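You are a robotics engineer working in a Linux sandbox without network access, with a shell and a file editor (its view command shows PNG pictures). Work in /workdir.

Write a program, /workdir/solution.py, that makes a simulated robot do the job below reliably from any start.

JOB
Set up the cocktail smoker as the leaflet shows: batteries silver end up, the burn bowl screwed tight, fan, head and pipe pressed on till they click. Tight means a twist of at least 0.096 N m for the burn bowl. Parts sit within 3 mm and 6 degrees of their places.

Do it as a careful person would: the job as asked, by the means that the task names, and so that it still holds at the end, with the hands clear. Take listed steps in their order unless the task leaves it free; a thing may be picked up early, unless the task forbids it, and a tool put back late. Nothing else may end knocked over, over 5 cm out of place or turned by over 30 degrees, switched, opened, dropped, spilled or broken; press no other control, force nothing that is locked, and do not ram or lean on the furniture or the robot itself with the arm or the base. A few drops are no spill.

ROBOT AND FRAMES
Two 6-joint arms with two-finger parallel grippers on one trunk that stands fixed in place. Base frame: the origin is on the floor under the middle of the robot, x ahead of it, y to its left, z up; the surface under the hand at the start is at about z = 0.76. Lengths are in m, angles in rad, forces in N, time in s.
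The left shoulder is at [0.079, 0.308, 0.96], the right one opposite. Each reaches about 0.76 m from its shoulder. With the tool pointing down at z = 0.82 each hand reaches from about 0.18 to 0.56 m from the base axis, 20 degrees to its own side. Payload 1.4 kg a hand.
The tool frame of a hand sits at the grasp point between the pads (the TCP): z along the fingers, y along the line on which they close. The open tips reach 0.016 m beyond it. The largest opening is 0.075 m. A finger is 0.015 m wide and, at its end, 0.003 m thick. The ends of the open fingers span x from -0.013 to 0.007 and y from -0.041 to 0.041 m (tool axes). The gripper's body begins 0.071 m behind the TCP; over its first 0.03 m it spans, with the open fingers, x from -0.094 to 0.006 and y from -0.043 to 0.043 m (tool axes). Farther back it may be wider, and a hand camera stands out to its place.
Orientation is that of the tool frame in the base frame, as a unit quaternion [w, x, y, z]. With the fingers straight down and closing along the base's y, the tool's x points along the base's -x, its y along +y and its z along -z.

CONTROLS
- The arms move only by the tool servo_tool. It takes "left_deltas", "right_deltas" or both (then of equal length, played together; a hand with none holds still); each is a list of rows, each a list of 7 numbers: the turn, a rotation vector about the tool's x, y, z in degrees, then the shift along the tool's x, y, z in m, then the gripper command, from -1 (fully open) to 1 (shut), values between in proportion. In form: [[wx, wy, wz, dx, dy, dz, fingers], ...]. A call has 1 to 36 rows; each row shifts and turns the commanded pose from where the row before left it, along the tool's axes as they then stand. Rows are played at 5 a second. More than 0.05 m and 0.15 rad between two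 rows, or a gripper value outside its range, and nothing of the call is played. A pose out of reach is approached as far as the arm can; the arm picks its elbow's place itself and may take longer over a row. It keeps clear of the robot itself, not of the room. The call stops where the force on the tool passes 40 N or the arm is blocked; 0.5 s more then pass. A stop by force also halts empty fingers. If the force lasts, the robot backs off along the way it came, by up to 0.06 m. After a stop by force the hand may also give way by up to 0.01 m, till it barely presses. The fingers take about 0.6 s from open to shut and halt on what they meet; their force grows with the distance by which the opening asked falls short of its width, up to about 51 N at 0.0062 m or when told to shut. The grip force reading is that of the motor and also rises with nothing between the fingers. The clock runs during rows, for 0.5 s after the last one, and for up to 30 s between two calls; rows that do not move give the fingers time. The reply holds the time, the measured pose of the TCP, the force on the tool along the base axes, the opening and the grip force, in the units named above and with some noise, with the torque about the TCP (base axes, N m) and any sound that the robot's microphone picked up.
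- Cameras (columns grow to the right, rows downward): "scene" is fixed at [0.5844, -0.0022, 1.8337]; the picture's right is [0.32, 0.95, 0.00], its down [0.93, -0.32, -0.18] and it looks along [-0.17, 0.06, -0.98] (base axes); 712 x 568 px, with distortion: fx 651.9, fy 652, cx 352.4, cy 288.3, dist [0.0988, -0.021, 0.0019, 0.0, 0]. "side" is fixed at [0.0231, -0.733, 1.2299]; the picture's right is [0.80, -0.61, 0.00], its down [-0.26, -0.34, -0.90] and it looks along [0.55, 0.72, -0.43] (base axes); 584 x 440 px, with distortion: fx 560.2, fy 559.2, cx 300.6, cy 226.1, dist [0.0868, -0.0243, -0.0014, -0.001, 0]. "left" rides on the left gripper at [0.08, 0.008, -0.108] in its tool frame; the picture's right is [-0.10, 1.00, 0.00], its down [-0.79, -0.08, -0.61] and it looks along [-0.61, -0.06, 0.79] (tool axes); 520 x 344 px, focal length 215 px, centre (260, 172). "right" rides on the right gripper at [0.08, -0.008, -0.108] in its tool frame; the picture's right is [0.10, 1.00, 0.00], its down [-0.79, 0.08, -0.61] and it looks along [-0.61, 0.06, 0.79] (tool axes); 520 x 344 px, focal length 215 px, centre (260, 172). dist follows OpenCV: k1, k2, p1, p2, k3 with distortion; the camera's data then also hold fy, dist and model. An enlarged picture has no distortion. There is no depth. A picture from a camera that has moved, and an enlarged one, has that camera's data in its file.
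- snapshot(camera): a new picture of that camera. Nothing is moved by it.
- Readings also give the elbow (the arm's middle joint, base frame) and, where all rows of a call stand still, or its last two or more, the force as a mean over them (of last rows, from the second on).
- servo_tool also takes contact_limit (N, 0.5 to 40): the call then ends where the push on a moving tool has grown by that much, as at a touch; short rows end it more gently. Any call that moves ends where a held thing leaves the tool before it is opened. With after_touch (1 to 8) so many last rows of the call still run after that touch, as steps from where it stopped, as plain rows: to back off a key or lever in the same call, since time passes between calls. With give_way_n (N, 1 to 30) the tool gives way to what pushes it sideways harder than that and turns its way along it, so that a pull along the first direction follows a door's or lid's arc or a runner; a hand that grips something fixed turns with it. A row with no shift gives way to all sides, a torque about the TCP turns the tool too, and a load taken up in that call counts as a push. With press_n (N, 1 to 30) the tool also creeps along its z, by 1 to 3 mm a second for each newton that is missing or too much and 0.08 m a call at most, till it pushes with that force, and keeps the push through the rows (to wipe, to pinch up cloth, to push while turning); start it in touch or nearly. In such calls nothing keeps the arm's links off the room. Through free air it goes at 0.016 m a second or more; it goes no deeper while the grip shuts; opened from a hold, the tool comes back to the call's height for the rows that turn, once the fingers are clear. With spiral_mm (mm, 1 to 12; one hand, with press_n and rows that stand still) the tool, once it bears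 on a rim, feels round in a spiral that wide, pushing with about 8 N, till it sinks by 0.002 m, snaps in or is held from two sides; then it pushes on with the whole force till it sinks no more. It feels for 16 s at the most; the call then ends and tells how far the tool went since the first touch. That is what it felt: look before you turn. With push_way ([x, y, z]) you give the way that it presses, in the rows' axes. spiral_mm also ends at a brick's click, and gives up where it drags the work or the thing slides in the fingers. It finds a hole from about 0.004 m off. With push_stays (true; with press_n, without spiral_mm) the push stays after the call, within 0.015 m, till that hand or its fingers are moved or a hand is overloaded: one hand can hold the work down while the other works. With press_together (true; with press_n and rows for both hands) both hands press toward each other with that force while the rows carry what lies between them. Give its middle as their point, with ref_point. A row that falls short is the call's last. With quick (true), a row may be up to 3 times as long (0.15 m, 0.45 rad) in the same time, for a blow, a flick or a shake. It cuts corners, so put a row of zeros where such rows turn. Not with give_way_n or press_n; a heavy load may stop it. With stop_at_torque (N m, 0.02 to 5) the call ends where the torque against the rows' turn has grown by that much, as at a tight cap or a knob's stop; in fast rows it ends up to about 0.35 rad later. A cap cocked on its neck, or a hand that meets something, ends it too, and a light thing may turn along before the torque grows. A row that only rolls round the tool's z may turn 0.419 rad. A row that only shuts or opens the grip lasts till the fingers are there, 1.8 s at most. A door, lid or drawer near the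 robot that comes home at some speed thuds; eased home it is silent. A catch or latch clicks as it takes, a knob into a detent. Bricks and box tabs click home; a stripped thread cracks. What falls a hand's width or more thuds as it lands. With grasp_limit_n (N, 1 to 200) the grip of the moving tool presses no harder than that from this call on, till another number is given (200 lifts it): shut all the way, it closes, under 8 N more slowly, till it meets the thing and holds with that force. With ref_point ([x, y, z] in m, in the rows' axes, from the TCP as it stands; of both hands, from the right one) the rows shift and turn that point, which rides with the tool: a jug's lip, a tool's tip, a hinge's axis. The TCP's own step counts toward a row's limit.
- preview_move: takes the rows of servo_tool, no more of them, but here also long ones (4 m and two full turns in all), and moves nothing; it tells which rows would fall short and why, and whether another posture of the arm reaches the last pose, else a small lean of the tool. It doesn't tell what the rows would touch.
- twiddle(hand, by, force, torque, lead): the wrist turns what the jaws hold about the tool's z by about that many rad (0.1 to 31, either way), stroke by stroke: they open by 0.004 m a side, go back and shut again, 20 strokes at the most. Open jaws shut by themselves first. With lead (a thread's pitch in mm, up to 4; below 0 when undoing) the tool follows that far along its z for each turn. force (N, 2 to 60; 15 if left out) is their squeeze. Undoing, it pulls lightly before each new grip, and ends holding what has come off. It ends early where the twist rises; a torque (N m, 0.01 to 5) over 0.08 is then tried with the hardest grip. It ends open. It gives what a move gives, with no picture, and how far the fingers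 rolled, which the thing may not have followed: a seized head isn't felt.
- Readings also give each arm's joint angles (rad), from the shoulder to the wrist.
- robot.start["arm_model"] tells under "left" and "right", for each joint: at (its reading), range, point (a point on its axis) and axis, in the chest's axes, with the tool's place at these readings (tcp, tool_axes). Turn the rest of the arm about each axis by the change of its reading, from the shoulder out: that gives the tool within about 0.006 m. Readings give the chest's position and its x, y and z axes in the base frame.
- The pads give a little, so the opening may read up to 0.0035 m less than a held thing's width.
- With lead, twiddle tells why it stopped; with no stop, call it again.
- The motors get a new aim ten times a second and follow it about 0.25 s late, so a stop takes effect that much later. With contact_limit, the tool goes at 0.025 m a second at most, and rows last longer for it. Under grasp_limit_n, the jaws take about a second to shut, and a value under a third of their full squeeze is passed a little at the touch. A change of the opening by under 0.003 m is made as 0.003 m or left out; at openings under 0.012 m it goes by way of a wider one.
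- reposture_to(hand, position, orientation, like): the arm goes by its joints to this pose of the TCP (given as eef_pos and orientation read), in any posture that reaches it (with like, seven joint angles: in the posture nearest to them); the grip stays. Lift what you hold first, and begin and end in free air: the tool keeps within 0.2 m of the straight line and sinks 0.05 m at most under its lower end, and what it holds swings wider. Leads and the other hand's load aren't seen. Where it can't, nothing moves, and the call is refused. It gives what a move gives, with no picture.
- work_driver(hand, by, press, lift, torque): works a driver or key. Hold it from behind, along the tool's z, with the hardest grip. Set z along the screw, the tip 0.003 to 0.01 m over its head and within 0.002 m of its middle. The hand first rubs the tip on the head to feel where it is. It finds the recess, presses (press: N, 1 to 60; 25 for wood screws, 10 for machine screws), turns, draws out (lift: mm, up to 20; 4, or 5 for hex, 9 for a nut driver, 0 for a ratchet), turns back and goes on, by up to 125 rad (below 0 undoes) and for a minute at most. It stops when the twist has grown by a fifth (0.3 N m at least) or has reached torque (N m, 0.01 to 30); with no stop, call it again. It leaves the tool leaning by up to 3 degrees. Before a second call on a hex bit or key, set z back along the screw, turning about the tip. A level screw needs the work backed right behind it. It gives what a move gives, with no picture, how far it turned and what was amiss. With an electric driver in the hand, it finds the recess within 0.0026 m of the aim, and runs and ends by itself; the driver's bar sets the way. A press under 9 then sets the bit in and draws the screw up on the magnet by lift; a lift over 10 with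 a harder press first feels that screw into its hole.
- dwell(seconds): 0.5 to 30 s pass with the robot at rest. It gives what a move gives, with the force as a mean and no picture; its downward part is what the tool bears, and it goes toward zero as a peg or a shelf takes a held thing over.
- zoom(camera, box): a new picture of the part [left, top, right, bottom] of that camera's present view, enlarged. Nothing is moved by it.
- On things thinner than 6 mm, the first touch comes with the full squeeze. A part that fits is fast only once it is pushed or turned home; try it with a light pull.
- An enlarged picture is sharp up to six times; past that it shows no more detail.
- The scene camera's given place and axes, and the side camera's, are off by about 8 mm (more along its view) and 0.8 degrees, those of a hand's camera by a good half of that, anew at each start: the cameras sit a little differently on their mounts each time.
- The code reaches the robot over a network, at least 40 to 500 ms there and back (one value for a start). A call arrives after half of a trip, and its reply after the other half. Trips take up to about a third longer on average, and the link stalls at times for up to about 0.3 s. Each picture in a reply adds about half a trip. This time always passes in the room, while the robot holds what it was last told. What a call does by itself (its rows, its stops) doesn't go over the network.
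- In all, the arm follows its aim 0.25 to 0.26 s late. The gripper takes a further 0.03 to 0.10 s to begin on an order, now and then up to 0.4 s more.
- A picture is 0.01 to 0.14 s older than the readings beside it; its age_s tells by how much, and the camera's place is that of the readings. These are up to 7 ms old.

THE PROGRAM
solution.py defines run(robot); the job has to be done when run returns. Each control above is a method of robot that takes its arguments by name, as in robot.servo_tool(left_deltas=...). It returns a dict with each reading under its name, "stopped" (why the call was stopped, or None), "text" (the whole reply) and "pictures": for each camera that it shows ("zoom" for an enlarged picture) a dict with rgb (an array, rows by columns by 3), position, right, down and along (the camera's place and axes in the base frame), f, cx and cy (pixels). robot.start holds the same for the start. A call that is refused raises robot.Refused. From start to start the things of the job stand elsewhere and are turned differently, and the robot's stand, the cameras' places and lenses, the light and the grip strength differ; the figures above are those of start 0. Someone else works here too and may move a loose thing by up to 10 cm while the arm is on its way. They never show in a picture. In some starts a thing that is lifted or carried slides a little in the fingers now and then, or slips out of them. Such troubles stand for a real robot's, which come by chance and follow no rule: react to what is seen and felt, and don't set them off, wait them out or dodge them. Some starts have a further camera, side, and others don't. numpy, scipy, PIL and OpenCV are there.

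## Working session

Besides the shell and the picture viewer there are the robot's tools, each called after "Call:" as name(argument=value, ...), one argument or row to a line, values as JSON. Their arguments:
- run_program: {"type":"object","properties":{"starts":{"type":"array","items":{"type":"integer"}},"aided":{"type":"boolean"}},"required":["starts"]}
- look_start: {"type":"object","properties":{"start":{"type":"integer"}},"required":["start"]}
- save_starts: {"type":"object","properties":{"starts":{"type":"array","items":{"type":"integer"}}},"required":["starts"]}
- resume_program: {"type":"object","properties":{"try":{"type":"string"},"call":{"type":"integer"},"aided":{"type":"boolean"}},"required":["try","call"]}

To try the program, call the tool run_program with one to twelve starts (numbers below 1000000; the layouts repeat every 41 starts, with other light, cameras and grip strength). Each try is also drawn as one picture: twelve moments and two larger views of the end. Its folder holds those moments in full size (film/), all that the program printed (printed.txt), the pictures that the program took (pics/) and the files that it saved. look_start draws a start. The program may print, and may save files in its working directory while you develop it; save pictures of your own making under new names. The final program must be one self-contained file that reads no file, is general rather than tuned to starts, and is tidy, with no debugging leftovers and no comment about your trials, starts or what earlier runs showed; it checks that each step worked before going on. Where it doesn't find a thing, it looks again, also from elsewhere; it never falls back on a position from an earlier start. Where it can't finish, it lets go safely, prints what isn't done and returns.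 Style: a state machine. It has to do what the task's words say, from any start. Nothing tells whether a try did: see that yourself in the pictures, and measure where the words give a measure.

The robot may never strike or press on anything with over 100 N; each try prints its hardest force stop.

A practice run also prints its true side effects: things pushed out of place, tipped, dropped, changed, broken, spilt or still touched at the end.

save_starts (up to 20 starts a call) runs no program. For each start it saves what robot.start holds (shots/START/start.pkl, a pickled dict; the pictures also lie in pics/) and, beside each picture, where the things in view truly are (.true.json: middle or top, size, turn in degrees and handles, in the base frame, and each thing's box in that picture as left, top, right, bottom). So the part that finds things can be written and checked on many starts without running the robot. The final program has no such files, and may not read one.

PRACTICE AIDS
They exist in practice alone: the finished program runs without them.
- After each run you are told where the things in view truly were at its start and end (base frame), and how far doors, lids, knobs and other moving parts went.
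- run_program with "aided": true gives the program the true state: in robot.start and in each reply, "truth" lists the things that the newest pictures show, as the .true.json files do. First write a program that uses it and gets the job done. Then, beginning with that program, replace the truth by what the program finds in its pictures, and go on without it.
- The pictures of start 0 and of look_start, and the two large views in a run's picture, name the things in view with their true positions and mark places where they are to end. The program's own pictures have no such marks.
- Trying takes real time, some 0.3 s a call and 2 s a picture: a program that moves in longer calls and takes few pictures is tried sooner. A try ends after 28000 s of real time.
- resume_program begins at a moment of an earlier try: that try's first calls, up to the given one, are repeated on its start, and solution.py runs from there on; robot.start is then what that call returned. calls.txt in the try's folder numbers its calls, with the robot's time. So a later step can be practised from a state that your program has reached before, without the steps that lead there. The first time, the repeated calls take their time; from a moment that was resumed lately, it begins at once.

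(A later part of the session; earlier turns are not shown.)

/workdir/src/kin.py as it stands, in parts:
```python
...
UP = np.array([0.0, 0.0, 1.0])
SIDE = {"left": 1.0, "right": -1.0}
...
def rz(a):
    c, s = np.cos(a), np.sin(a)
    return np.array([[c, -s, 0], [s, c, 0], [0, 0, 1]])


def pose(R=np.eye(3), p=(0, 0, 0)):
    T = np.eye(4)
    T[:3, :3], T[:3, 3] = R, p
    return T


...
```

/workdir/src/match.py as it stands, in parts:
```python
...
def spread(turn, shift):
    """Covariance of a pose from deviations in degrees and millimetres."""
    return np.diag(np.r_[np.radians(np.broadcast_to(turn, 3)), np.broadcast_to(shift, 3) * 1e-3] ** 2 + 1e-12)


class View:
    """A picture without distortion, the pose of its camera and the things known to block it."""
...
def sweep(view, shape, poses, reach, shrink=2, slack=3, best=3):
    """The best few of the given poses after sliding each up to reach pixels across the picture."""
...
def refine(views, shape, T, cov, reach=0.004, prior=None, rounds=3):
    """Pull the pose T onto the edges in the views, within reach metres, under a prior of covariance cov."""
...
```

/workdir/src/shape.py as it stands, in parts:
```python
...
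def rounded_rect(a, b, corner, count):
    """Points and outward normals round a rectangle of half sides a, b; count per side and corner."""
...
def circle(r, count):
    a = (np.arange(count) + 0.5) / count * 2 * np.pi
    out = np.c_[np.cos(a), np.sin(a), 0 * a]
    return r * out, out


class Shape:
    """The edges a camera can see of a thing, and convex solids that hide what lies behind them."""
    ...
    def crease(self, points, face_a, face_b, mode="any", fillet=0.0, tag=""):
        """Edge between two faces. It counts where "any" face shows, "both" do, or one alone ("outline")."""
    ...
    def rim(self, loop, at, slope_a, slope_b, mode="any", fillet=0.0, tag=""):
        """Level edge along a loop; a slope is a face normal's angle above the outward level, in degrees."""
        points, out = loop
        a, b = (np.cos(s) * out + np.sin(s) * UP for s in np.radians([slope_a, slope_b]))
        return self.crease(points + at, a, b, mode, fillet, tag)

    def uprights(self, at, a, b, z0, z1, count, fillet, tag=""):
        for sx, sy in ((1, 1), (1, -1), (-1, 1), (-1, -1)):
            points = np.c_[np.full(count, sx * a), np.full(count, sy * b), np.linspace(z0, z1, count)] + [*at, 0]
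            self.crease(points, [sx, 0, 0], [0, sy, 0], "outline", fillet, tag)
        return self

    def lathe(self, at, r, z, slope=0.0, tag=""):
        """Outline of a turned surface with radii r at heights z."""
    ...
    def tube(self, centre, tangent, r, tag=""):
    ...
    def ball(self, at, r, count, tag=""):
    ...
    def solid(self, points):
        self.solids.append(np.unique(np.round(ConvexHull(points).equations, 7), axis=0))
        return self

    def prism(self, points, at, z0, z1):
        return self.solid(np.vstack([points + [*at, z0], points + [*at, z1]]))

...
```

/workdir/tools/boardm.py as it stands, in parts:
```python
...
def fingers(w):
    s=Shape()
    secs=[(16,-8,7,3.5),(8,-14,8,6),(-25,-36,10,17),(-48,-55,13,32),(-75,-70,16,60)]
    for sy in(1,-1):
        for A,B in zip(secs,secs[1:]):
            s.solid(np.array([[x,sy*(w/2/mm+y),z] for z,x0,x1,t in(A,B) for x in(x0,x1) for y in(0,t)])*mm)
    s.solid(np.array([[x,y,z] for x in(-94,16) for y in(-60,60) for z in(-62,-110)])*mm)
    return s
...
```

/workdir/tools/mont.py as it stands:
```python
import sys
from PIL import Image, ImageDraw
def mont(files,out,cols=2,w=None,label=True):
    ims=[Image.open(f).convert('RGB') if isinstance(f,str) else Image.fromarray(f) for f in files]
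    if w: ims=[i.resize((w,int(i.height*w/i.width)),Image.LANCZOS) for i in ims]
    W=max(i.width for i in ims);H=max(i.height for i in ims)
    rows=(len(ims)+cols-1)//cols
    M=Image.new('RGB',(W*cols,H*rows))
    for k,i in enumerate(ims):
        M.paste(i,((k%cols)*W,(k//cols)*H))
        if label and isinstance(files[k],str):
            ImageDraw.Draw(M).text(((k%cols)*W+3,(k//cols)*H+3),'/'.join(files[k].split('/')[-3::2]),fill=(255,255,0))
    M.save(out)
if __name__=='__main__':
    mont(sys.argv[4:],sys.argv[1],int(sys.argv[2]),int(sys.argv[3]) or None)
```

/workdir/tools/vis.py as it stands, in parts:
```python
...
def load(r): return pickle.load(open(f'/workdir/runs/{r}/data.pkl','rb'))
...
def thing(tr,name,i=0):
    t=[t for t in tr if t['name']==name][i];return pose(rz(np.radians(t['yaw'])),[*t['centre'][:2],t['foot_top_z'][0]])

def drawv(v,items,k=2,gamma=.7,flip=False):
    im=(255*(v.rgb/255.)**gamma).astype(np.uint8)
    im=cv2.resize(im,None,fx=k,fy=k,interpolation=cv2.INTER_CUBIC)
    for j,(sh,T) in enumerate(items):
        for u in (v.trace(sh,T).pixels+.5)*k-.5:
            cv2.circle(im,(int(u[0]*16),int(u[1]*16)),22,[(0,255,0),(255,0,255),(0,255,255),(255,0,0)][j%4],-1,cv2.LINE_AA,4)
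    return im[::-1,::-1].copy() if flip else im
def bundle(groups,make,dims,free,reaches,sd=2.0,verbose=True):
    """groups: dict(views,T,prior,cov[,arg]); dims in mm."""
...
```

View /workdir/tmp/m.png

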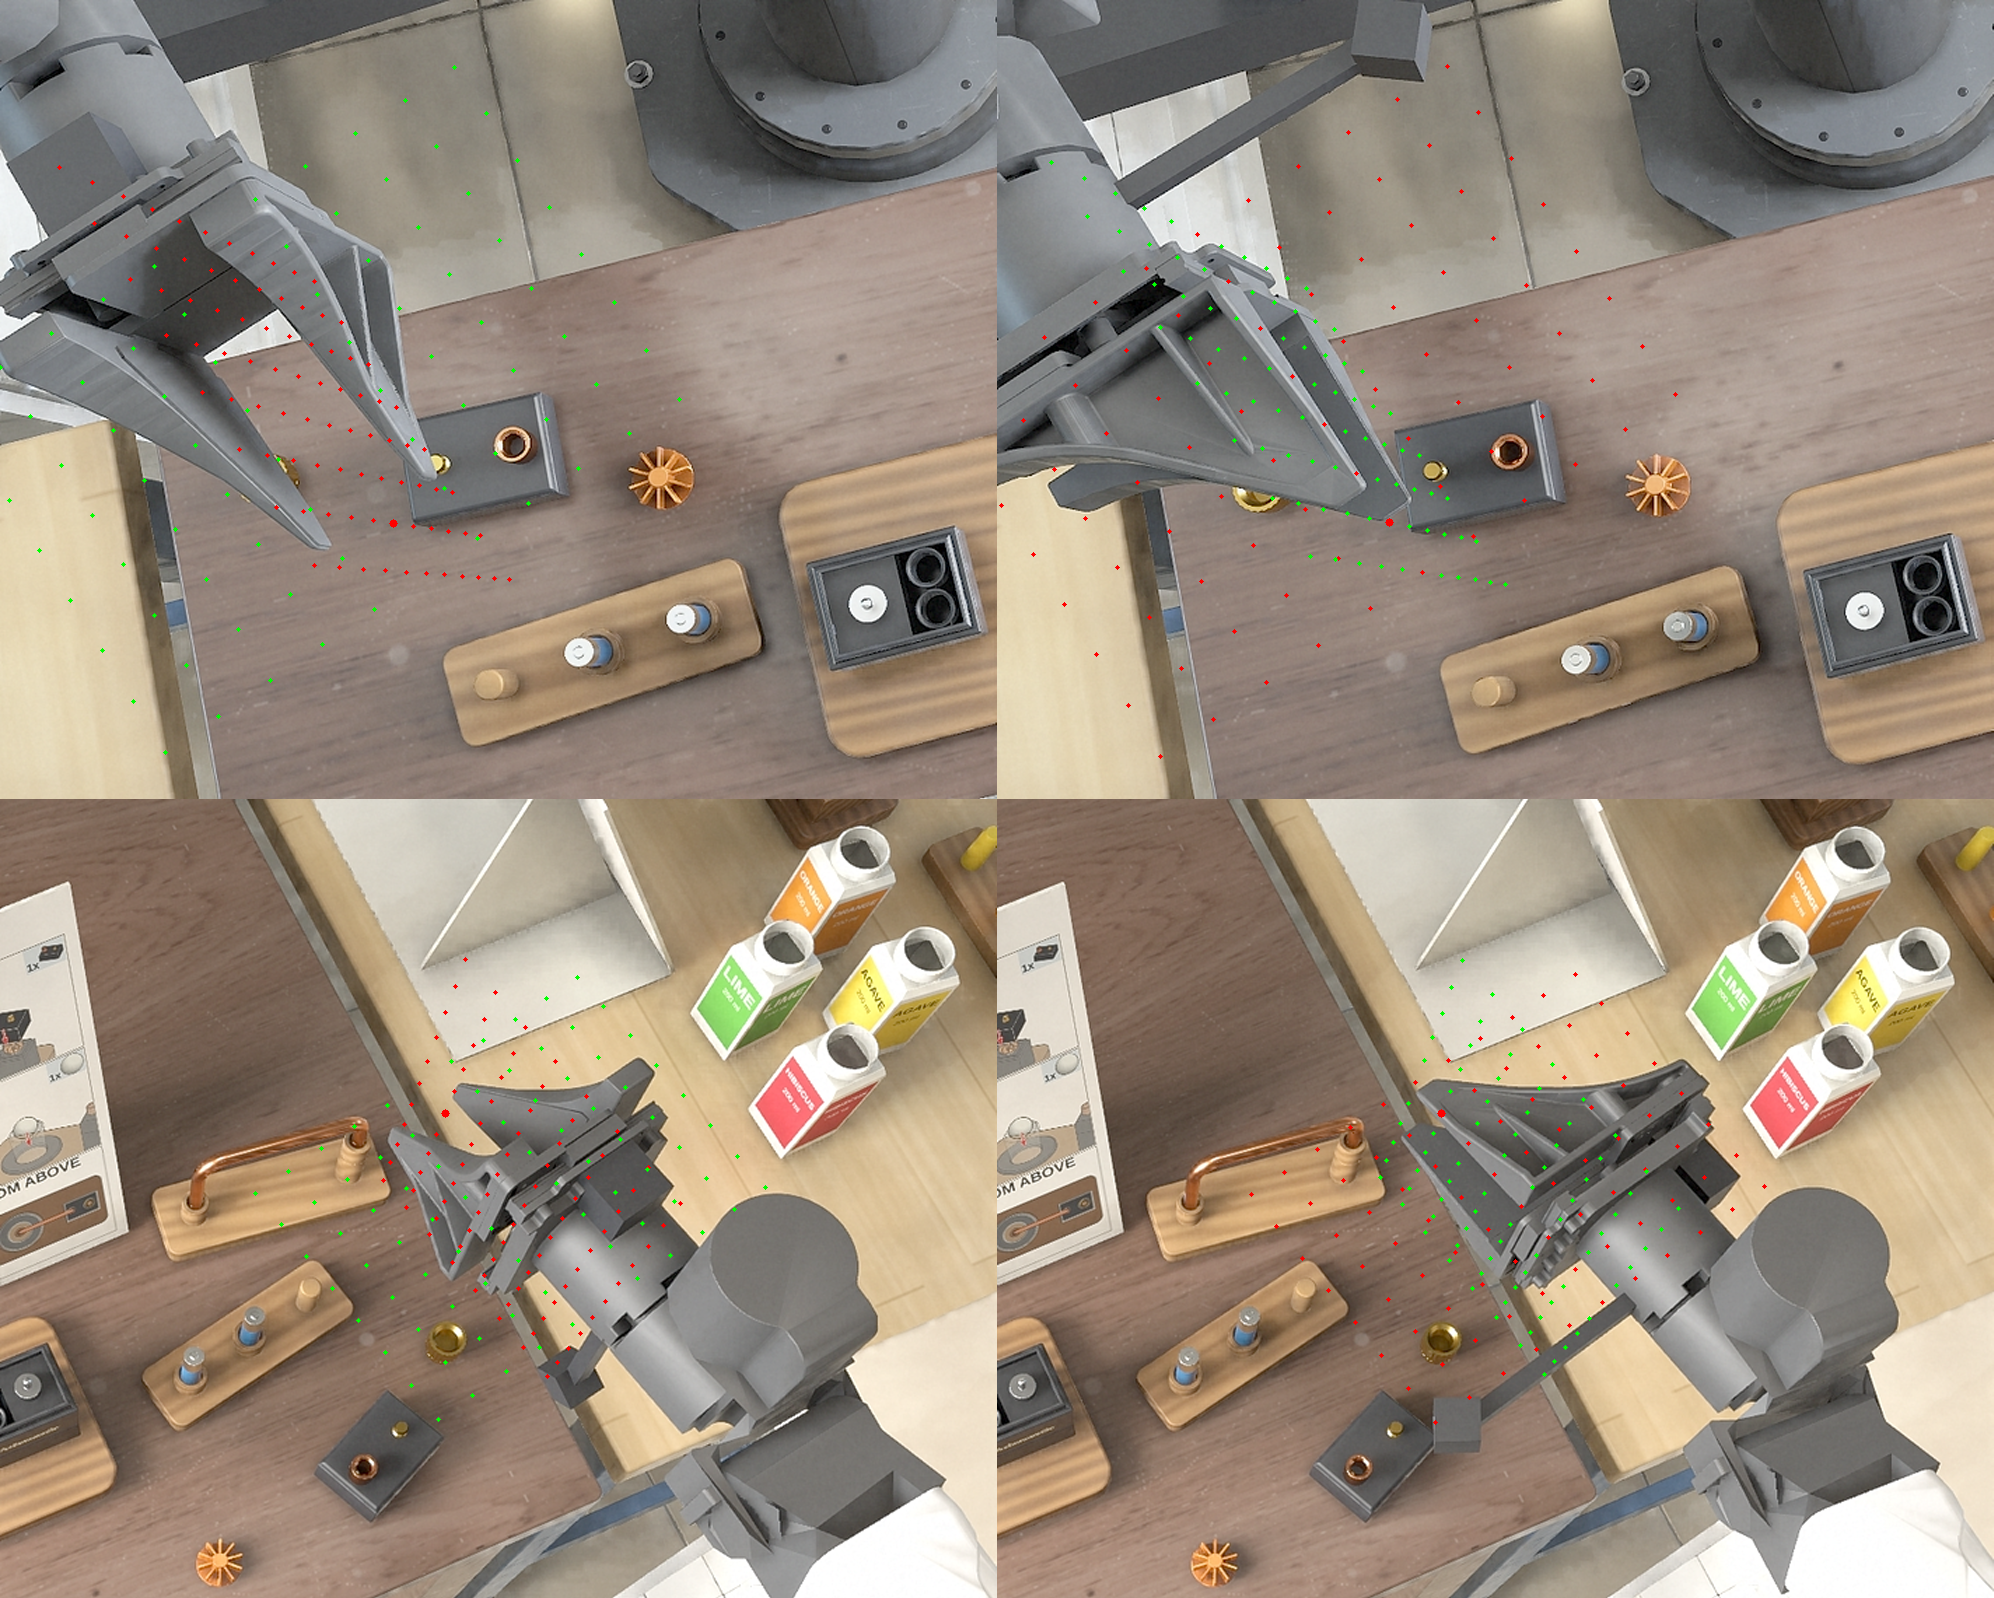

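```bash
cd /workdir && python - <<'E'
exec(open('/workdir/tools/vis.py').read())
log,pics,tr=load('006_start0')
for t in tr: print({k:v for k,v in t.items() if k not in('box',)})
E
cat > tools/partm.py <<'E'
O=(0,0)
def G(d): return type('g',(),{k:v*mm for k,v in d.items()})
def Z(a,b,n): return np.linspace(a,b,n)
BLUE=(-1,0,1);WARM=(1,0,-1);DARK=(-1,-.3,.3);GOLD=(.4,.6,-1)
PD={}
PD['battery']=dict(r=7,h=48.6,band=33,nr=2.6,nh=50,f=.3)
def battery(d):
    g=G(d);s=Shape(blue=BLUE,foot=BLUE)
    s.lathe(O,g.r,Z(2*mm,g.band-mm,16),tag='blue').lathe(O,g.r,Z(g.band+mm,g.h-mm,8),tag='silver')
    s.rim(circle(g.r,24),[0,0,g.band],-5,5,'both',0,'band')
    s.rim(circle(g.r,24),[0,0,g.h],0,90,'any',g.f,'top')
    s.rim(circle(g.r,24),[0,0,0],0,-90,'outline',g.f,'foot')
    s.rim(circle(g.nr,10),[0,0,g.nh],0,90,'outline',.3*mm,'nub')
    s.prism(circle(g.r,16)[0],O,0,g.h).prism(circle(g.nr,8)[0],O,0,g.nh)
    return s
PD['oak pellet']=dict(r=7.5,h=30,f=1.5)
def pellet(d):
    g=G(d);s=Shape()
    s.lathe(O,g.r,Z(2*mm,g.h-2*mm,16),tag='side')
    s.rim(circle(g.r,28),[0,0,g.h],0,90,'outline',g.f,'top')
    s.rim(circle(g.r,28),[0,0,0],0,-90,'outline',g.f,'foot')
    s.prism(circle(g.r-.5*mm,16)[0],O,mm,g.h-mm)
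    return s
PD['fan wheel']=dict(r=16,t=2,br=15.6,bh=13,bt=.6,hr=4.6,h=14)
def fan(d):
    g=G(d);s=Shape(disc=WARM,tip=WARM)
    s.rim(circle(g.r,44),[0,0,0],0,-90,'outline',.3*mm,'disc')
    s.rim(circle(g.r,44),[0,0,g.t],0,90,'outline',.3*mm,'disc')
    s.prism(circle(g.r,22)[0],O,0,g.t)
    s.rim(circle(g.hr,20),[0,0,g.h],45,90,'any',0,'hub')
    s.prism(circle(g.hr,11)[0],O,0,g.h)
    for k in range(11):
        R=rz(k*2*np.pi/11)
        for side in(1,-1):
            s.crease(np.c_[Z(7.5*mm,g.br-mm,4),np.full(4,side*g.bt),np.full(4,g.bh)]@R.T,UP,side*R[:,1],'any',0,'blade')
            s.crease(np.c_[np.full(4,g.br),np.full(4,side*g.bt),Z(g.t+1.5*mm,g.bh-1.5*mm,4)]@R.T,R[:,0],side*R[:,1],'outline',0,'end')
        s.prism(np.array([[x,y,0] for x in(0,g.br) for y in(-g.bt,g.bt)])@R.T,O,0,g.bh)
    return s
PD['smoker head']=dict(a=38,b=27,sh=24,top=27,ta=37.5,tb=26.5,tf=2,kx=-22,kr=9,kh=45,ki=7,sx=18,sr=5,st=36,sc=4)
def head(d):
    g=G(d);s=Shape(foot=DARK,upright=DARK,top=DARK,socket=WARM,stud=GOLD)
    s.rim(rounded_rect(g.a,g.b,mm,(20,14,0)),[0,0,0],0,-90,'outline',0,'foot')
    s.uprights(O,g.a,g.b,2*mm,g.sh-mm,8,0,'upright')
    s.rim(rounded_rect(g.ta,g.tb,3*mm,(20,14,0)),[0,0,g.top],0,90,'outline',g.tf,'top')
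    box=lambda a,b:np.array([[a,b,0],[a,-b,0],[-a,b,0],[-a,-b,0]])
    s.prism(box(g.a,g.b),O,0,g.sh).prism(box(g.ta-mm,g.tb-mm),O,0,g.top-.5*mm)
    k=(g.kx,0);t=(g.sx,0)
    s.lathe(k,g.kr,Z(g.top+mm,g.kh-mm,10),tag='socket')
    s.rim(circle(g.kr,28),[*k,g.kh],0,90,'outline',0,'socket').rim(circle(g.kr,28),[*k,g.top],0,90,'both',0,'socket')
    s.rim(circle(g.kr,28),[*k,g.kh],0,90,'both',0,'mouth')
    s.prism(circle(g.kr,16)[0],k,0,g.kh)
    s.lathe(t,g.sr,Z(g.top+mm,g.st-2.5*mm,4),tag='stud')
    s.rim(circle(g.sc,16),[*t,g.st],30,90,'outline',0,'stud').rim(circle(g.sr,16),[*t,g.top],0,90,'both',0,'stud')
    s.prism(circle(g.sc,12)[0],t,0,g.st)
    return s
PD['burn bowl']=dict(r=13.3,h=26,z=9.5,fr=10,ci=11,ri=8.2,zi=23)
def bowl(d):
    g=G(d);s=Shape(side=GOLD,top=GOLD,foot=GOLD)
    s.lathe(O,g.r,Z(g.z+mm,g.h-mm,12),tag='side').lathe(O,g.fr,Z(mm,g.z-mm,5),tag='foot')
    s.rim(circle(g.r,36),[0,0,g.h],0,90,'outline',0,'top').rim(circle(g.r,36),[0,0,g.h],0,90,'both',0,'lip')
    s.rim(circle(g.r,36),[0,0,g.z],0,-90,'outline',0,'skirt')
    s.rim(circle(g.fr,28),[0,0,0],0,-90,'outline',0,'foot')
    s.rim(circle(g.ci,32),[0,0,g.h],135,90,'any',0,'mouth')
    s.prism(circle(g.r,18)[0],O,g.z,g.h).prism(circle(g.fr,14)[0],O,0,g.z)
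    return s
PD['smoke pipe']=dict(a=61,r=5,h=78,bend=16,short=34)
def pipe(d,held=0):
    g=G(d);s=Shape(pipe=WARM,tip=WARM)
    t=(np.arange(6)+.5)/6*np.pi/2
    for side,z0 in((1,g.short),(-1,0)):
        n=10 if side>0 else 22
        z=Z(z0+(mm if held else 17*mm),g.h-g.bend,n)
        s.tube(np.c_[np.full(n,side*g.a),0*z,z],np.tile(UP,(n,1)),g.r,'pipe')
        s.tube(np.c_[side*(g.a-g.bend+g.bend*np.cos(t)),0*t,g.h-g.bend+g.bend*np.sin(t)],np.c_[-side*np.sin(t),0*t,np.cos(t)],g.r,'pipe')
    x=Z(-g.a+g.bend,g.a-g.bend,30)
    s.tube(np.c_[x,0*x,0*x+g.h],np.tile([1.,0,0],(30,1)),g.r,'pipe')
    return s
PD['rocks glass']=dict(r=29,ri=27,h=64,fr=25)
def glass(d):
    g=G(d);s=Shape()
    s.rim(circle(g.r,48),[0,0,g.h],0,90,'any',0,'rim').rim(circle(g.ri,48),[0,0,g.h],180,90,'any',0,'inner')
    z=Z(3*mm,g.h-3*mm,16);s.lathe(O,g.fr+(g.r-g.fr)*z/g.h,z,-(g.r-g.fr)/g.h,'side')
    s.rim(circle(g.fr,40),[0,0,0],-4,-90,'outline',0,'foot')
    return s
PD['ice ball']=dict(r=20,z=23,mr=22,mh=10)
def ice(d):
    g=G(d);s=Shape(mould=BLUE)
    s.ball(np.array([0,0,g.z]),g.r,48,'ball')
    s.rim(circle(g.mr,40),[0,0,g.mh],0,90,'outline',0,'mould').rim(circle(g.mr,40),[0,0,0],0,-90,'outline',0,'mould')
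    s.rim(circle(g.mr,40),[0,0,g.mh],0,90,'both',0,'edge')
    s.lathe(O,g.mr,Z(mm,g.mh-mm,4),tag='mould')
    s.solid(np.array([0,0,g.z])+g.r*np.vstack([circle(np.cos(a),12)[0]+np.sin(a)*UP for a in Z(-1.4,1.4,9)]))
    s.prism(circle(g.mr,20)[0],O,0,g.mh)
    return s
PD['smoke dome']=dict(r=55,z=62,e=50,kr=11,kz=111,h=130,ci=7.3)
def dome(d):
    g=G(d);s=Shape(knob=WARM)
    s.lathe(O,g.r,Z(3*mm,g.z,14),tag='wall')
    a=Z(.08,1.25,16);s.lathe(O,g.r*np.cos(a),g.z+g.e*np.sin(a),np.arctan2(g.r*np.sin(a),g.e*np.cos(a)),'cap')
    s.rim(circle(g.r,48),[0,0,0],0,-90,'outline',0,'foot')
    s.lathe(O,g.kr,Z(g.kz+mm,g.h-mm,10),tag='knob')
    s.rim(circle(g.kr,28),[0,0,g.h],0,90,'outline',0,'knob').rim(circle(g.kr,28),[0,0,g.kz],0,90,'both',0,'knob')
    s.rim(circle(g.kr,28),[0,0,g.h],0,90,'both',0,'lip').rim(circle(g.ci,20),[0,0,g.h],135,90,'any',0,'mouth')
    s.prism(circle(g.kr,16)[0],O,g.kz,g.h)
    return s
MK={'battery':battery,'oak pellet':pellet,'fan wheel':fan,'smoker head':head,'burn bowl':bowl,'smoke pipe':pipe,'rocks glass':glass,'ice ball':ice,'smoke dome':dome}
E
cat > tools/fitp.py <<'E'
import sys,json,os
exec(open('/workdir/tools/vis.py').read());exec(open('/workdir/tools/boardm.py').read());exec(open('/workdir/tools/partm.py').read())
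RUNS=['006_start0','006_start2','006_start5','006_start9']
name=sys.argv[1];fixed=sys.argv[2].split(',') if len(sys.argv)>2 else []
mk=MK[name];d=PD[name];sh=mk(d);groups=[]
for r in RUNS:
    log,pics,tr=load(r)
    for p in pics:
        if (p['tag']==name or p['tag']=='knob' and name=='smoke dome') and p['cam'] in SIDE:
            tt=p['truth'] if p['truth'] and any(t['name']==name for t in p['truth']) and name!='battery' else tr
            v=View(p,p['camera']);v.blockers=[(fingers(.075),p['tool'])];T=thing(tt,name)
            if name=='ice ball': T[2,3]=.76
            if name=='battery': v.blockers.append((Shape().prism(circle(.0095,16)[0],O,0,.014),T))
            c=sweep(v,sh,[T@pose(rz(a)) for a in(np.radians(np.arange(0,32,4)) if name=='fan wheel' else[0])],50)
            cov=spread([.3,.3,10 if name=='fan wheel' else .7],[2,2,1.5])
            f=max([refine([v],sh,C,cov*4,.003,prior=pose(C[:3,:3] if name=='fan wheel' else T[:3,:3],T[:3,3]),rounds=3) for _,C in c],key=lambda f:f.support)
            groups.append(dict(views=[v],T=f.pose,prior=pose(rz(np.arctan2(f.pose[1,0],f.pose[0,0])) if name=='fan wheel' else T[:3,:3],T[:3,3]),cov=cov))
d=bundle(groups,mk,d,[k for k in d if k not in fixed],[.003,.002,.0015,.001,.0007,.0007])
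print(d)
E=np.array([g['T'][:3,3]-g['prior'][:3,3] for g in groups])*1e3;print('offs',E.mean(0),E.std(0))
sh=mk(d);idx=np.linspace(0,len(groups)-1,6).astype(int)
mont([drawv(groups[i]['views'][0],[(sh,groups[i]['T'])],2,flip=True) for i in idx],f'/workdir/tmp/fit_{name.split()[-1]}.png',3,640)
E
for n in battery "oak pellet" "fan wheel" "smoker head" "burn bowl"; do python tools/fitp.py "$n"; done
```

```text
{'name': 'battery', 'centre': [0.517, -0.176, 0.799], 'size': [0.014, 0.014, 0.05], 'yaw': -90.0, 'tilt': 0, 'foot_top_z': [0.774, 0.824]}
{'name': 'battery', 'centre': [0.516, -0.228, 0.799], 'size': [0.014, 0.014, 0.05], 'yaw': -90.0, 'tilt': 0, 'foot_top_z': [0.774, 0.824]}
{'name': 'oak pellet', 'centre': [0.516, -0.28, 0.789], 'size': [0.015, 0.015, 0.03], 'yaw': -90.0, 'tilt': 0, 'foot_top_z': [0.774, 0.804]}
{'name': 'rocks glass', 'centre': [0.466, 0.255, 0.792], 'size': [0.058, 0.058, 0.064], 'yaw': -93.0, 'tilt': 0, 'foot_top_z': [0.76, 0.824]}
{'name': 'ice ball', 'centre': [0.486, 0.369, 0.783], 'size': [0.04, 0.04, 0.04], 'yaw': -103.0, 'tilt': 0, 'foot_top_z': [0.763, 0.803]}
{'name': 'smoke dome', 'centre': [0.651, 0.307, 0.825], 'size': [0.11, 0.11, 0.13], 'yaw': -105.0, 'tilt': 0, 'foot_top_z': [0.76, 0.89]}
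{'name': 'fan wheel', 'centre': [0.439, -0.176, 0.767], 'size': [0.032, 0.032, 0.014], 'yaw': -88.0, 'tilt': 0, 'foot_top_z': [0.76, 0.774]}
{'name': 'smoker head', 'centre': [0.402, -0.26, 0.782], 'size': [0.076, 0.054, 0.045], 'yaw': -96.0, 'tilt': 0, 'foot_top_z': [0.76, 0.805]}
{'name': 'burn bowl', 'centre': [0.377, -0.368, 0.773], 'size': [0.027, 0.027, 0.026], 'yaw': -105.0, 'tilt': 0, 'foot_top_z': [0.76, 0.786]}
{'name': 'smoke pipe', 'centre': [0.623, -0.338, 0.815], 'size': [0.132, 0.01, 0.083], 'yaw': 72.0, 'tilt': 0, 'foot_top_z': [0.774, 0.857]}
{'name': 'ice mould', 'centre': [0.486, 0.369, 0.765], 'size': [0.044, 0.044, 0.01], 'yaw': -103.0, 'tilt': 0, 'foot_top_z': [0.76, 0.77]}
{'name': 'parts holder', 'centre': [0.516, -0.228, 0.774], 'size': [0.16, 0.052, 0.028], 'yaw': -90.0, 'tilt': 0, 'foot_top_z': [0.76, 0.788]}
{'name': 'smoker board', 'centre': [0.546, 0.009, 0.806], 'size': [0.27, 0.144, 0.092], 'yaw': -94.0, 'tilt': 0, 'foot_top_z': [0.76, 0.852]}
{'name': 'parts holder', 'centre': [0.623, -0.339, 0.791], 'size': [0.172, 0.056, 0.062], 'yaw': -108.0, 'tilt': 0, 'foot_top_z': [0.76, 0.822]}
r=7.13(0.02) h=46.42(0.44) band=31.54(0.47) nr=2.35(0.07) nh=48.34(0.44) f=0.11(0.09)
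{'nub': 0.51, 'top': 0.89, 'band': 0.89, 'silver': 0.82, 'blue': 0.91} support [0.81 0.82 0.85 0.89]
{'r': 7.13, 'h': 46.42, 'band': 31.54, 'nr': 2.35, 'nh': 48.34, 'f': 0.11}
offs [-0.0852  0.1461 -0.1657] [1.6986 2.6183 1.6743]
r=7.57(0.02) h=29.15(0.18) f=0.87(0.17)
{'top': 0.83, 'side': 0.86, 'foot': 0.85} support [0.75 0.81 0.86 0.92]
{'r': 7.57, 'h': 29.15, 'f': 0.87}
offs [-2.0742 -0.8902 -1.4098] [1.9584 3.8316 1.2526]
r=15.62(0.04) t=3.04(0.09) br=16.73(0.04) bh=11.06(0.05) bt=-0.03(0.01) hr=5.64(0.03) h=12.51(0.06)
{'hub': 0.52, 'end': 0.44, 'blade': 0.54, 'disc': 0.4} support [0.41 0.43 0.47 0.59]
{'r': 15.62, 't': 3.04, 'br': 16.73, 'bh': 11.06, 'bt': -0.03, 'hr': 5.64, 'h': 12.51}
offs [-1.588   0.6667 -0.6158] [2.2625 1.2823 1.345 ]
a=37.82(0.08) b=27.02(0.08) sh=24.00(2.00) top=29.05(0.09) ta=36.74(0.10) tb=25.94(0.15) tf=3.26(0.24) kx=-24.42(0.06) kr=8.97(0.03) kh=44.50(0.11) ki=7.00(2.00) sx=17.86(0.06) sr=4.76(0.04) st=37.88(0.18) sc=4.02(0.19)
{'socket': 0.82, 'upright': 0.89, 'stud': 0.73, 'top': 0.83, 'mouth': 0.87, 'foot': 0.95} support [0.71 0.78 0.85 0.9 ]
{'a': 37.82, 'b': 27.02, 'sh': 24.0, 'top': 29.05, 'ta': 36.74, 'tb': 25.94, 'tf': 3.26, 'kx': -24.42, 'kr': 8.97, 'kh': 44.5, 'ki': 7.0, 'sx': 17.86, 'sr': 4.76, 'st': 37.88, 'sc': 4.02}
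offs [-3.2583 -0.7549 -1.7894] [1.415  1.9687 2.8829]Traceback (most recent call last):
  File "/workdir/tools/fitp.py", line 16, in <module>
    f=max([refine([v],sh,C,cov*4,.003,prior=pose(C[:3,:3] if name=='fan wheel' else T[:3,:3],T[:3,3]),rounds=3) for _,C in c],key=lambda f:f.support)
ValueError: max() iterable argument is empty
```

```bash
cd /workdir && sed -i 's/            cov=spread(\[.3,.3,10/            if not c: continue\n            cov=spread([.3,.3,10/' tools/fitp.py && sed -i "s/            groups.append(dict(views=\[v\]/            if f.support>.3: groups.append(dict(views=[v]/" tools/fitp.py; for n in "burn bowl" "smoke pipe" "rocks glass" "ice ball" "smoke dome"; do python tools/fitp.py "$n"; done; python tools/mont.py tmp/m.png 1 1600 tmp/fit_wheel.png tmp/fit_head.png
```

```text
r=13.61(0.03) h=21.80(0.09) z=7.33(0.08) fr=10.78(0.05) ci=11.23(0.03) ri=8.20(2.00) zi=23.00(2.00)
{'lip': 0.57, 'foot': 0.34, 'skirt': 0.82, 'top': 0.68, 'mouth': 0.88, 'side': 0.82} support [0.66 0.68 0.73 0.8 ]
{'r': 13.61, 'h': 21.8, 'z': 7.33, 'fr': 10.78, 'ci': 11.23, 'ri': 8.2, 'zi': 23.0}
offs [-0.9808  0.3448 -0.5656] [1.962  3.1917 2.465 ]
a=60.84(0.21) r=4.94(0.03) h=74.04(0.49) bend=19.83(0.24) short=34.00(2.00)
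{'pipe': 0.74} support [0.7  0.71 0.73 0.8 ]
{'a': 60.84, 'r': 4.94, 'h': 74.04, 'bend': 19.83, 'short': 34.0}
offs [ 0.5469 -0.7949 -0.1855] [2.5125 4.3176 1.4876]
r=27.99(0.06) ri=27.96(0.06) h=63.01(0.13) fr=25.46(0.06)
{'inner': 0.82, 'side': 0.71, 'foot': 0.53, 'rim': 0.82} support [0.69 0.71 0.78 0.83]
{'r': 27.99, 'ri': 27.96, 'h': 63.01, 'fr': 25.46}
offs [-1.4869  3.5336 -0.7795] [1.8513 1.8535 2.0375]
r=20.02(0.04) z=22.79(0.07) mr=22.06(0.05) mh=9.75(0.06)
{'mould': 0.85, 'edge': 0.91, 'ball': 0.85} support [0.68 0.75 0.88 0.94]
{'r': 20.02, 'z': 22.79, 'mr': 22.06, 'mh': 9.75}
offs [-4.2902  5.4072 -1.1542] [1.8014 3.0254 1.063 ]
r=55.06(0.17) z=63.12(0.59) e=47.85(0.55) kr=12.01(0.04) kz=108.26(0.36) h=128.26(0.33) ci=7.17(0.04)
{'knob': 0.85, 'wall': 0.65, 'cap': 0.58, 'mouth': 0.73, 'lip': 0.76} support [0.62 0.69 0.77 0.84]
{'r': 55.06, 'z': 63.12, 'e': 47.85, 'kr': 12.01, 'kz': 108.26, 'h': 128.26, 'ci': 7.17}
offs [-0.7475  4.1356 -0.0725] [1.4875 2.5391 1.0185]
```

View /workdir/tmp/m.png

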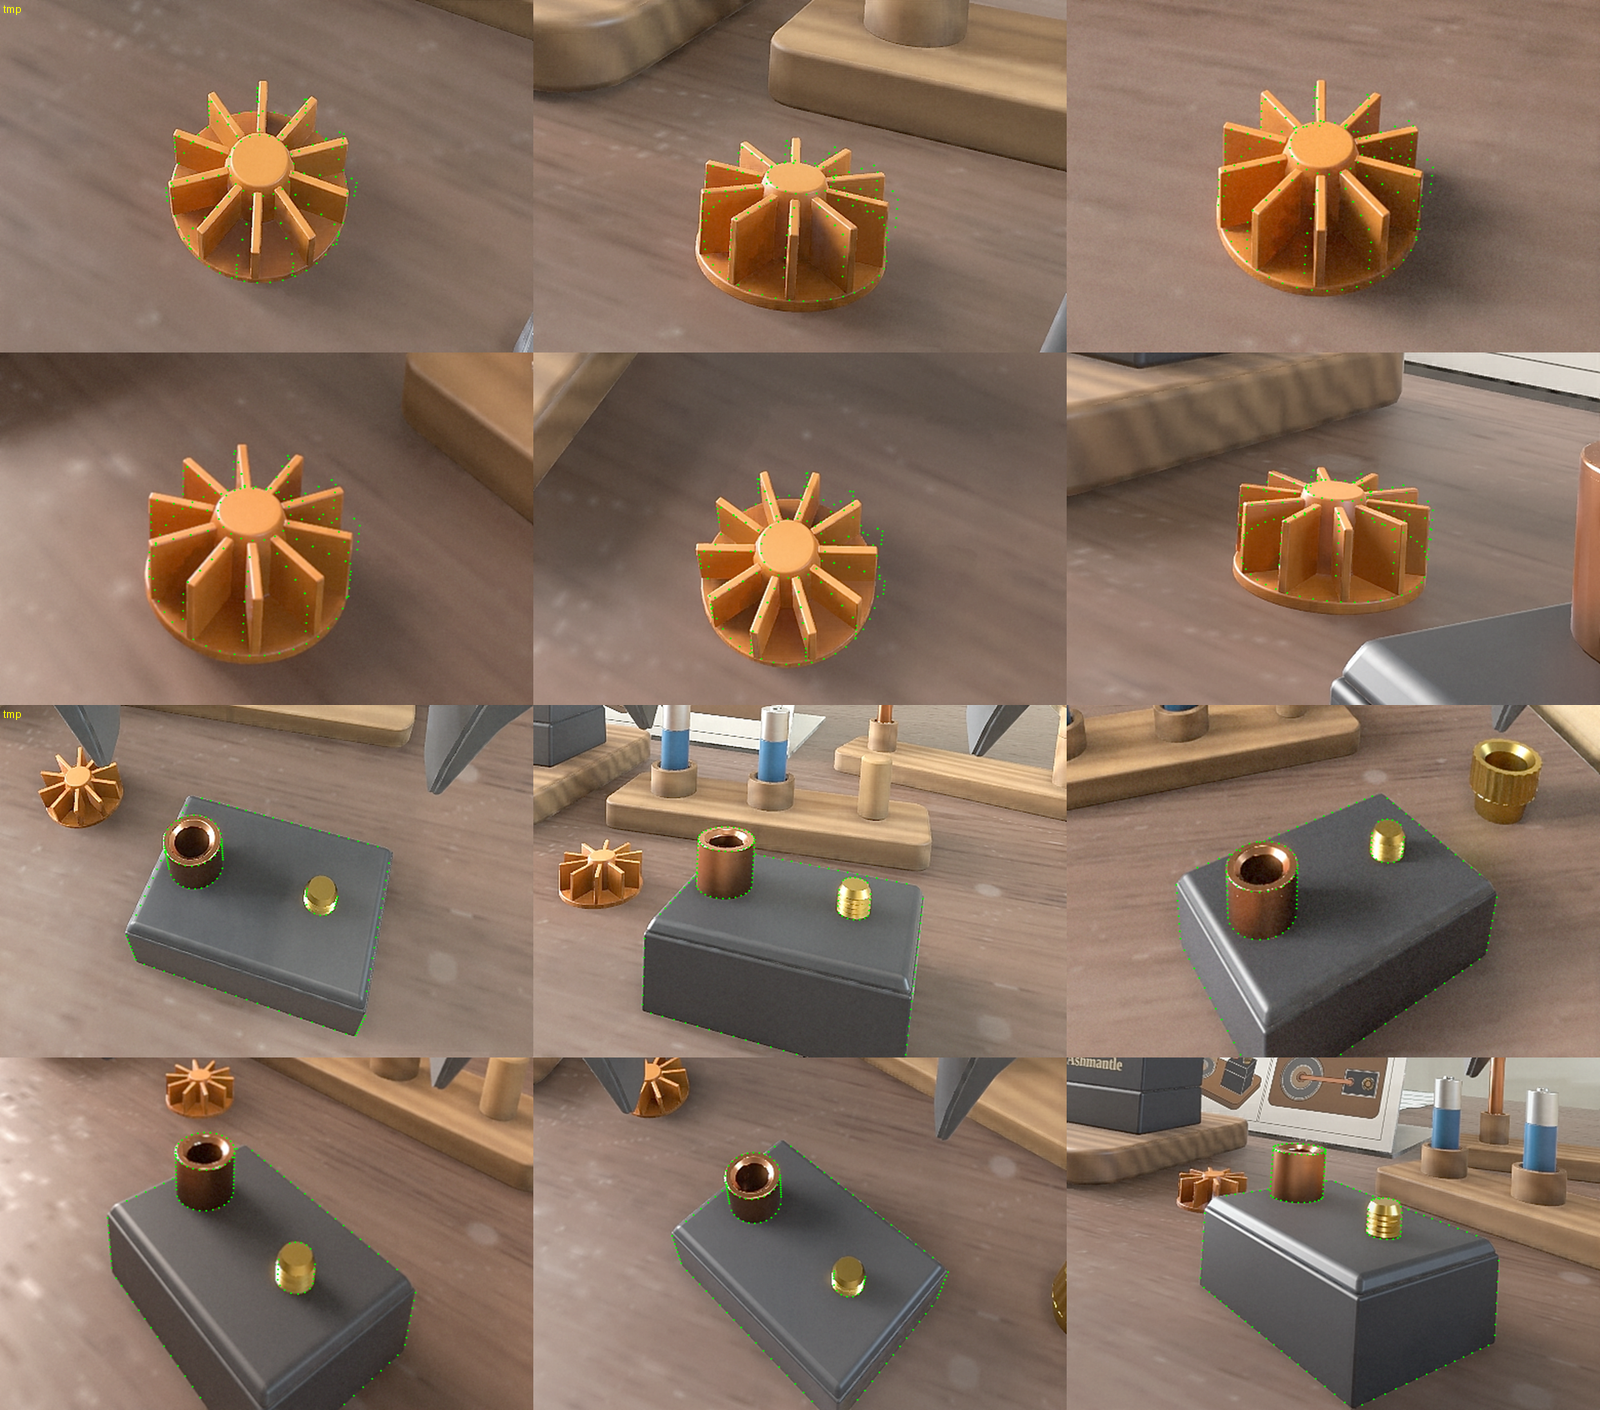

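```bash
cd /workdir && python - <<'E'
import re
s=open('tools/partm.py').read()
s=s.replace("PD['fan wheel']=dict(r=16,t=2,br=15.6,bh=13,bt=.6,hr=4.6,h=14)","PD['fan wheel']=dict(r=16,t=2,br=15.2,bh=13.2,bt=.55,hr=5.4,h=14,hf=1)")
s=s.replace("s=Shape(disc=WARM,tip=WARM)\n    s.rim(circle(g.r,44)","s=Shape(disc=WARM,blade=(1,.5,-.5),hub=(1,.5,-.5))\n    s.rim(circle(g.r,44)")
s=s.replace("s.rim(circle(g.hr,20),[0,0,g.h],45,90,'any',0,'hub')","s.rim(circle(g.hr,22),[0,0,g.h],0,90,'outline',g.hf,'hub')")
s=s.replace("s.prism(circle(g.hr,11)[0],O,0,g.h)","s.prism(circle(g.hr-.3*mm,11)[0],O,0,g.h-.5*mm)")
s=s.replace("PD['burn bowl']=dict(r=13.3,h=26,z=9.5,fr=10,ci=11,ri=8.2,zi=23)","PD['burn bowl']=dict(r=13.4,h=26,z=11,fr=9,ci=11.1,f2=9.5)")
s=s.replace(".lathe(O,g.fr,Z(mm,g.z-mm,5),tag='foot')",".lathe(O,Z(g.fr,g.f2,6),Z(mm,g.z-mm,6),tag='foot')")
open('tools/partm.py','w').write(s)
E
sed -i 's/np.arange(0,32,4)/np.arange(0,32,2)/; s/else\[0\])\],50)/else[0])],50,best=6)/' tools/fitp.py
python tools/fitp.py "fan wheel" bt; python tools/fitp.py "burn bowl";python tools/mont.py tmp/m.png 1 1600 tmp/fit_wheel.png tmp/fit_bowl.png
```

```text
r=15.61(0.05) t=3.46(0.15) br=16.57(0.04) bh=12.14(0.06) hr=4.72(0.08) h=11.03(0.17) hf=-5.29(0.41)
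{'end': 0.46, 'blade': 0.31, 'disc': 0.58, 'hub': 0.55} support [0.33 0.36 0.41 0.48]
{'r': 15.61, 't': 3.46, 'br': 16.57, 'bh': 12.14, 'bt': 0.55, 'hr': 4.72, 'h': 11.03, 'hf': -5.29}
offs [-1.8896  0.2937 -0.794 ] [2.2111 1.1944 1.6019]
r=13.61(0.03) h=21.81(0.09) z=7.34(0.09) fr=10.73(0.05) ci=11.23(0.03) f2=11.35(0.16)
{'foot': 0.39, 'mouth': 0.88, 'side': 0.82, 'top': 0.68, 'skirt': 0.82, 'lip': 0.57} support [0.66 0.69 0.73 0.8 ]
{'r': 13.61, 'h': 21.81, 'z': 7.34, 'fr': 10.73, 'ci': 11.23, 'f2': 11.35}
offs [-0.9842  0.3403 -0.5649] [1.9512 3.1962 2.4761]
```

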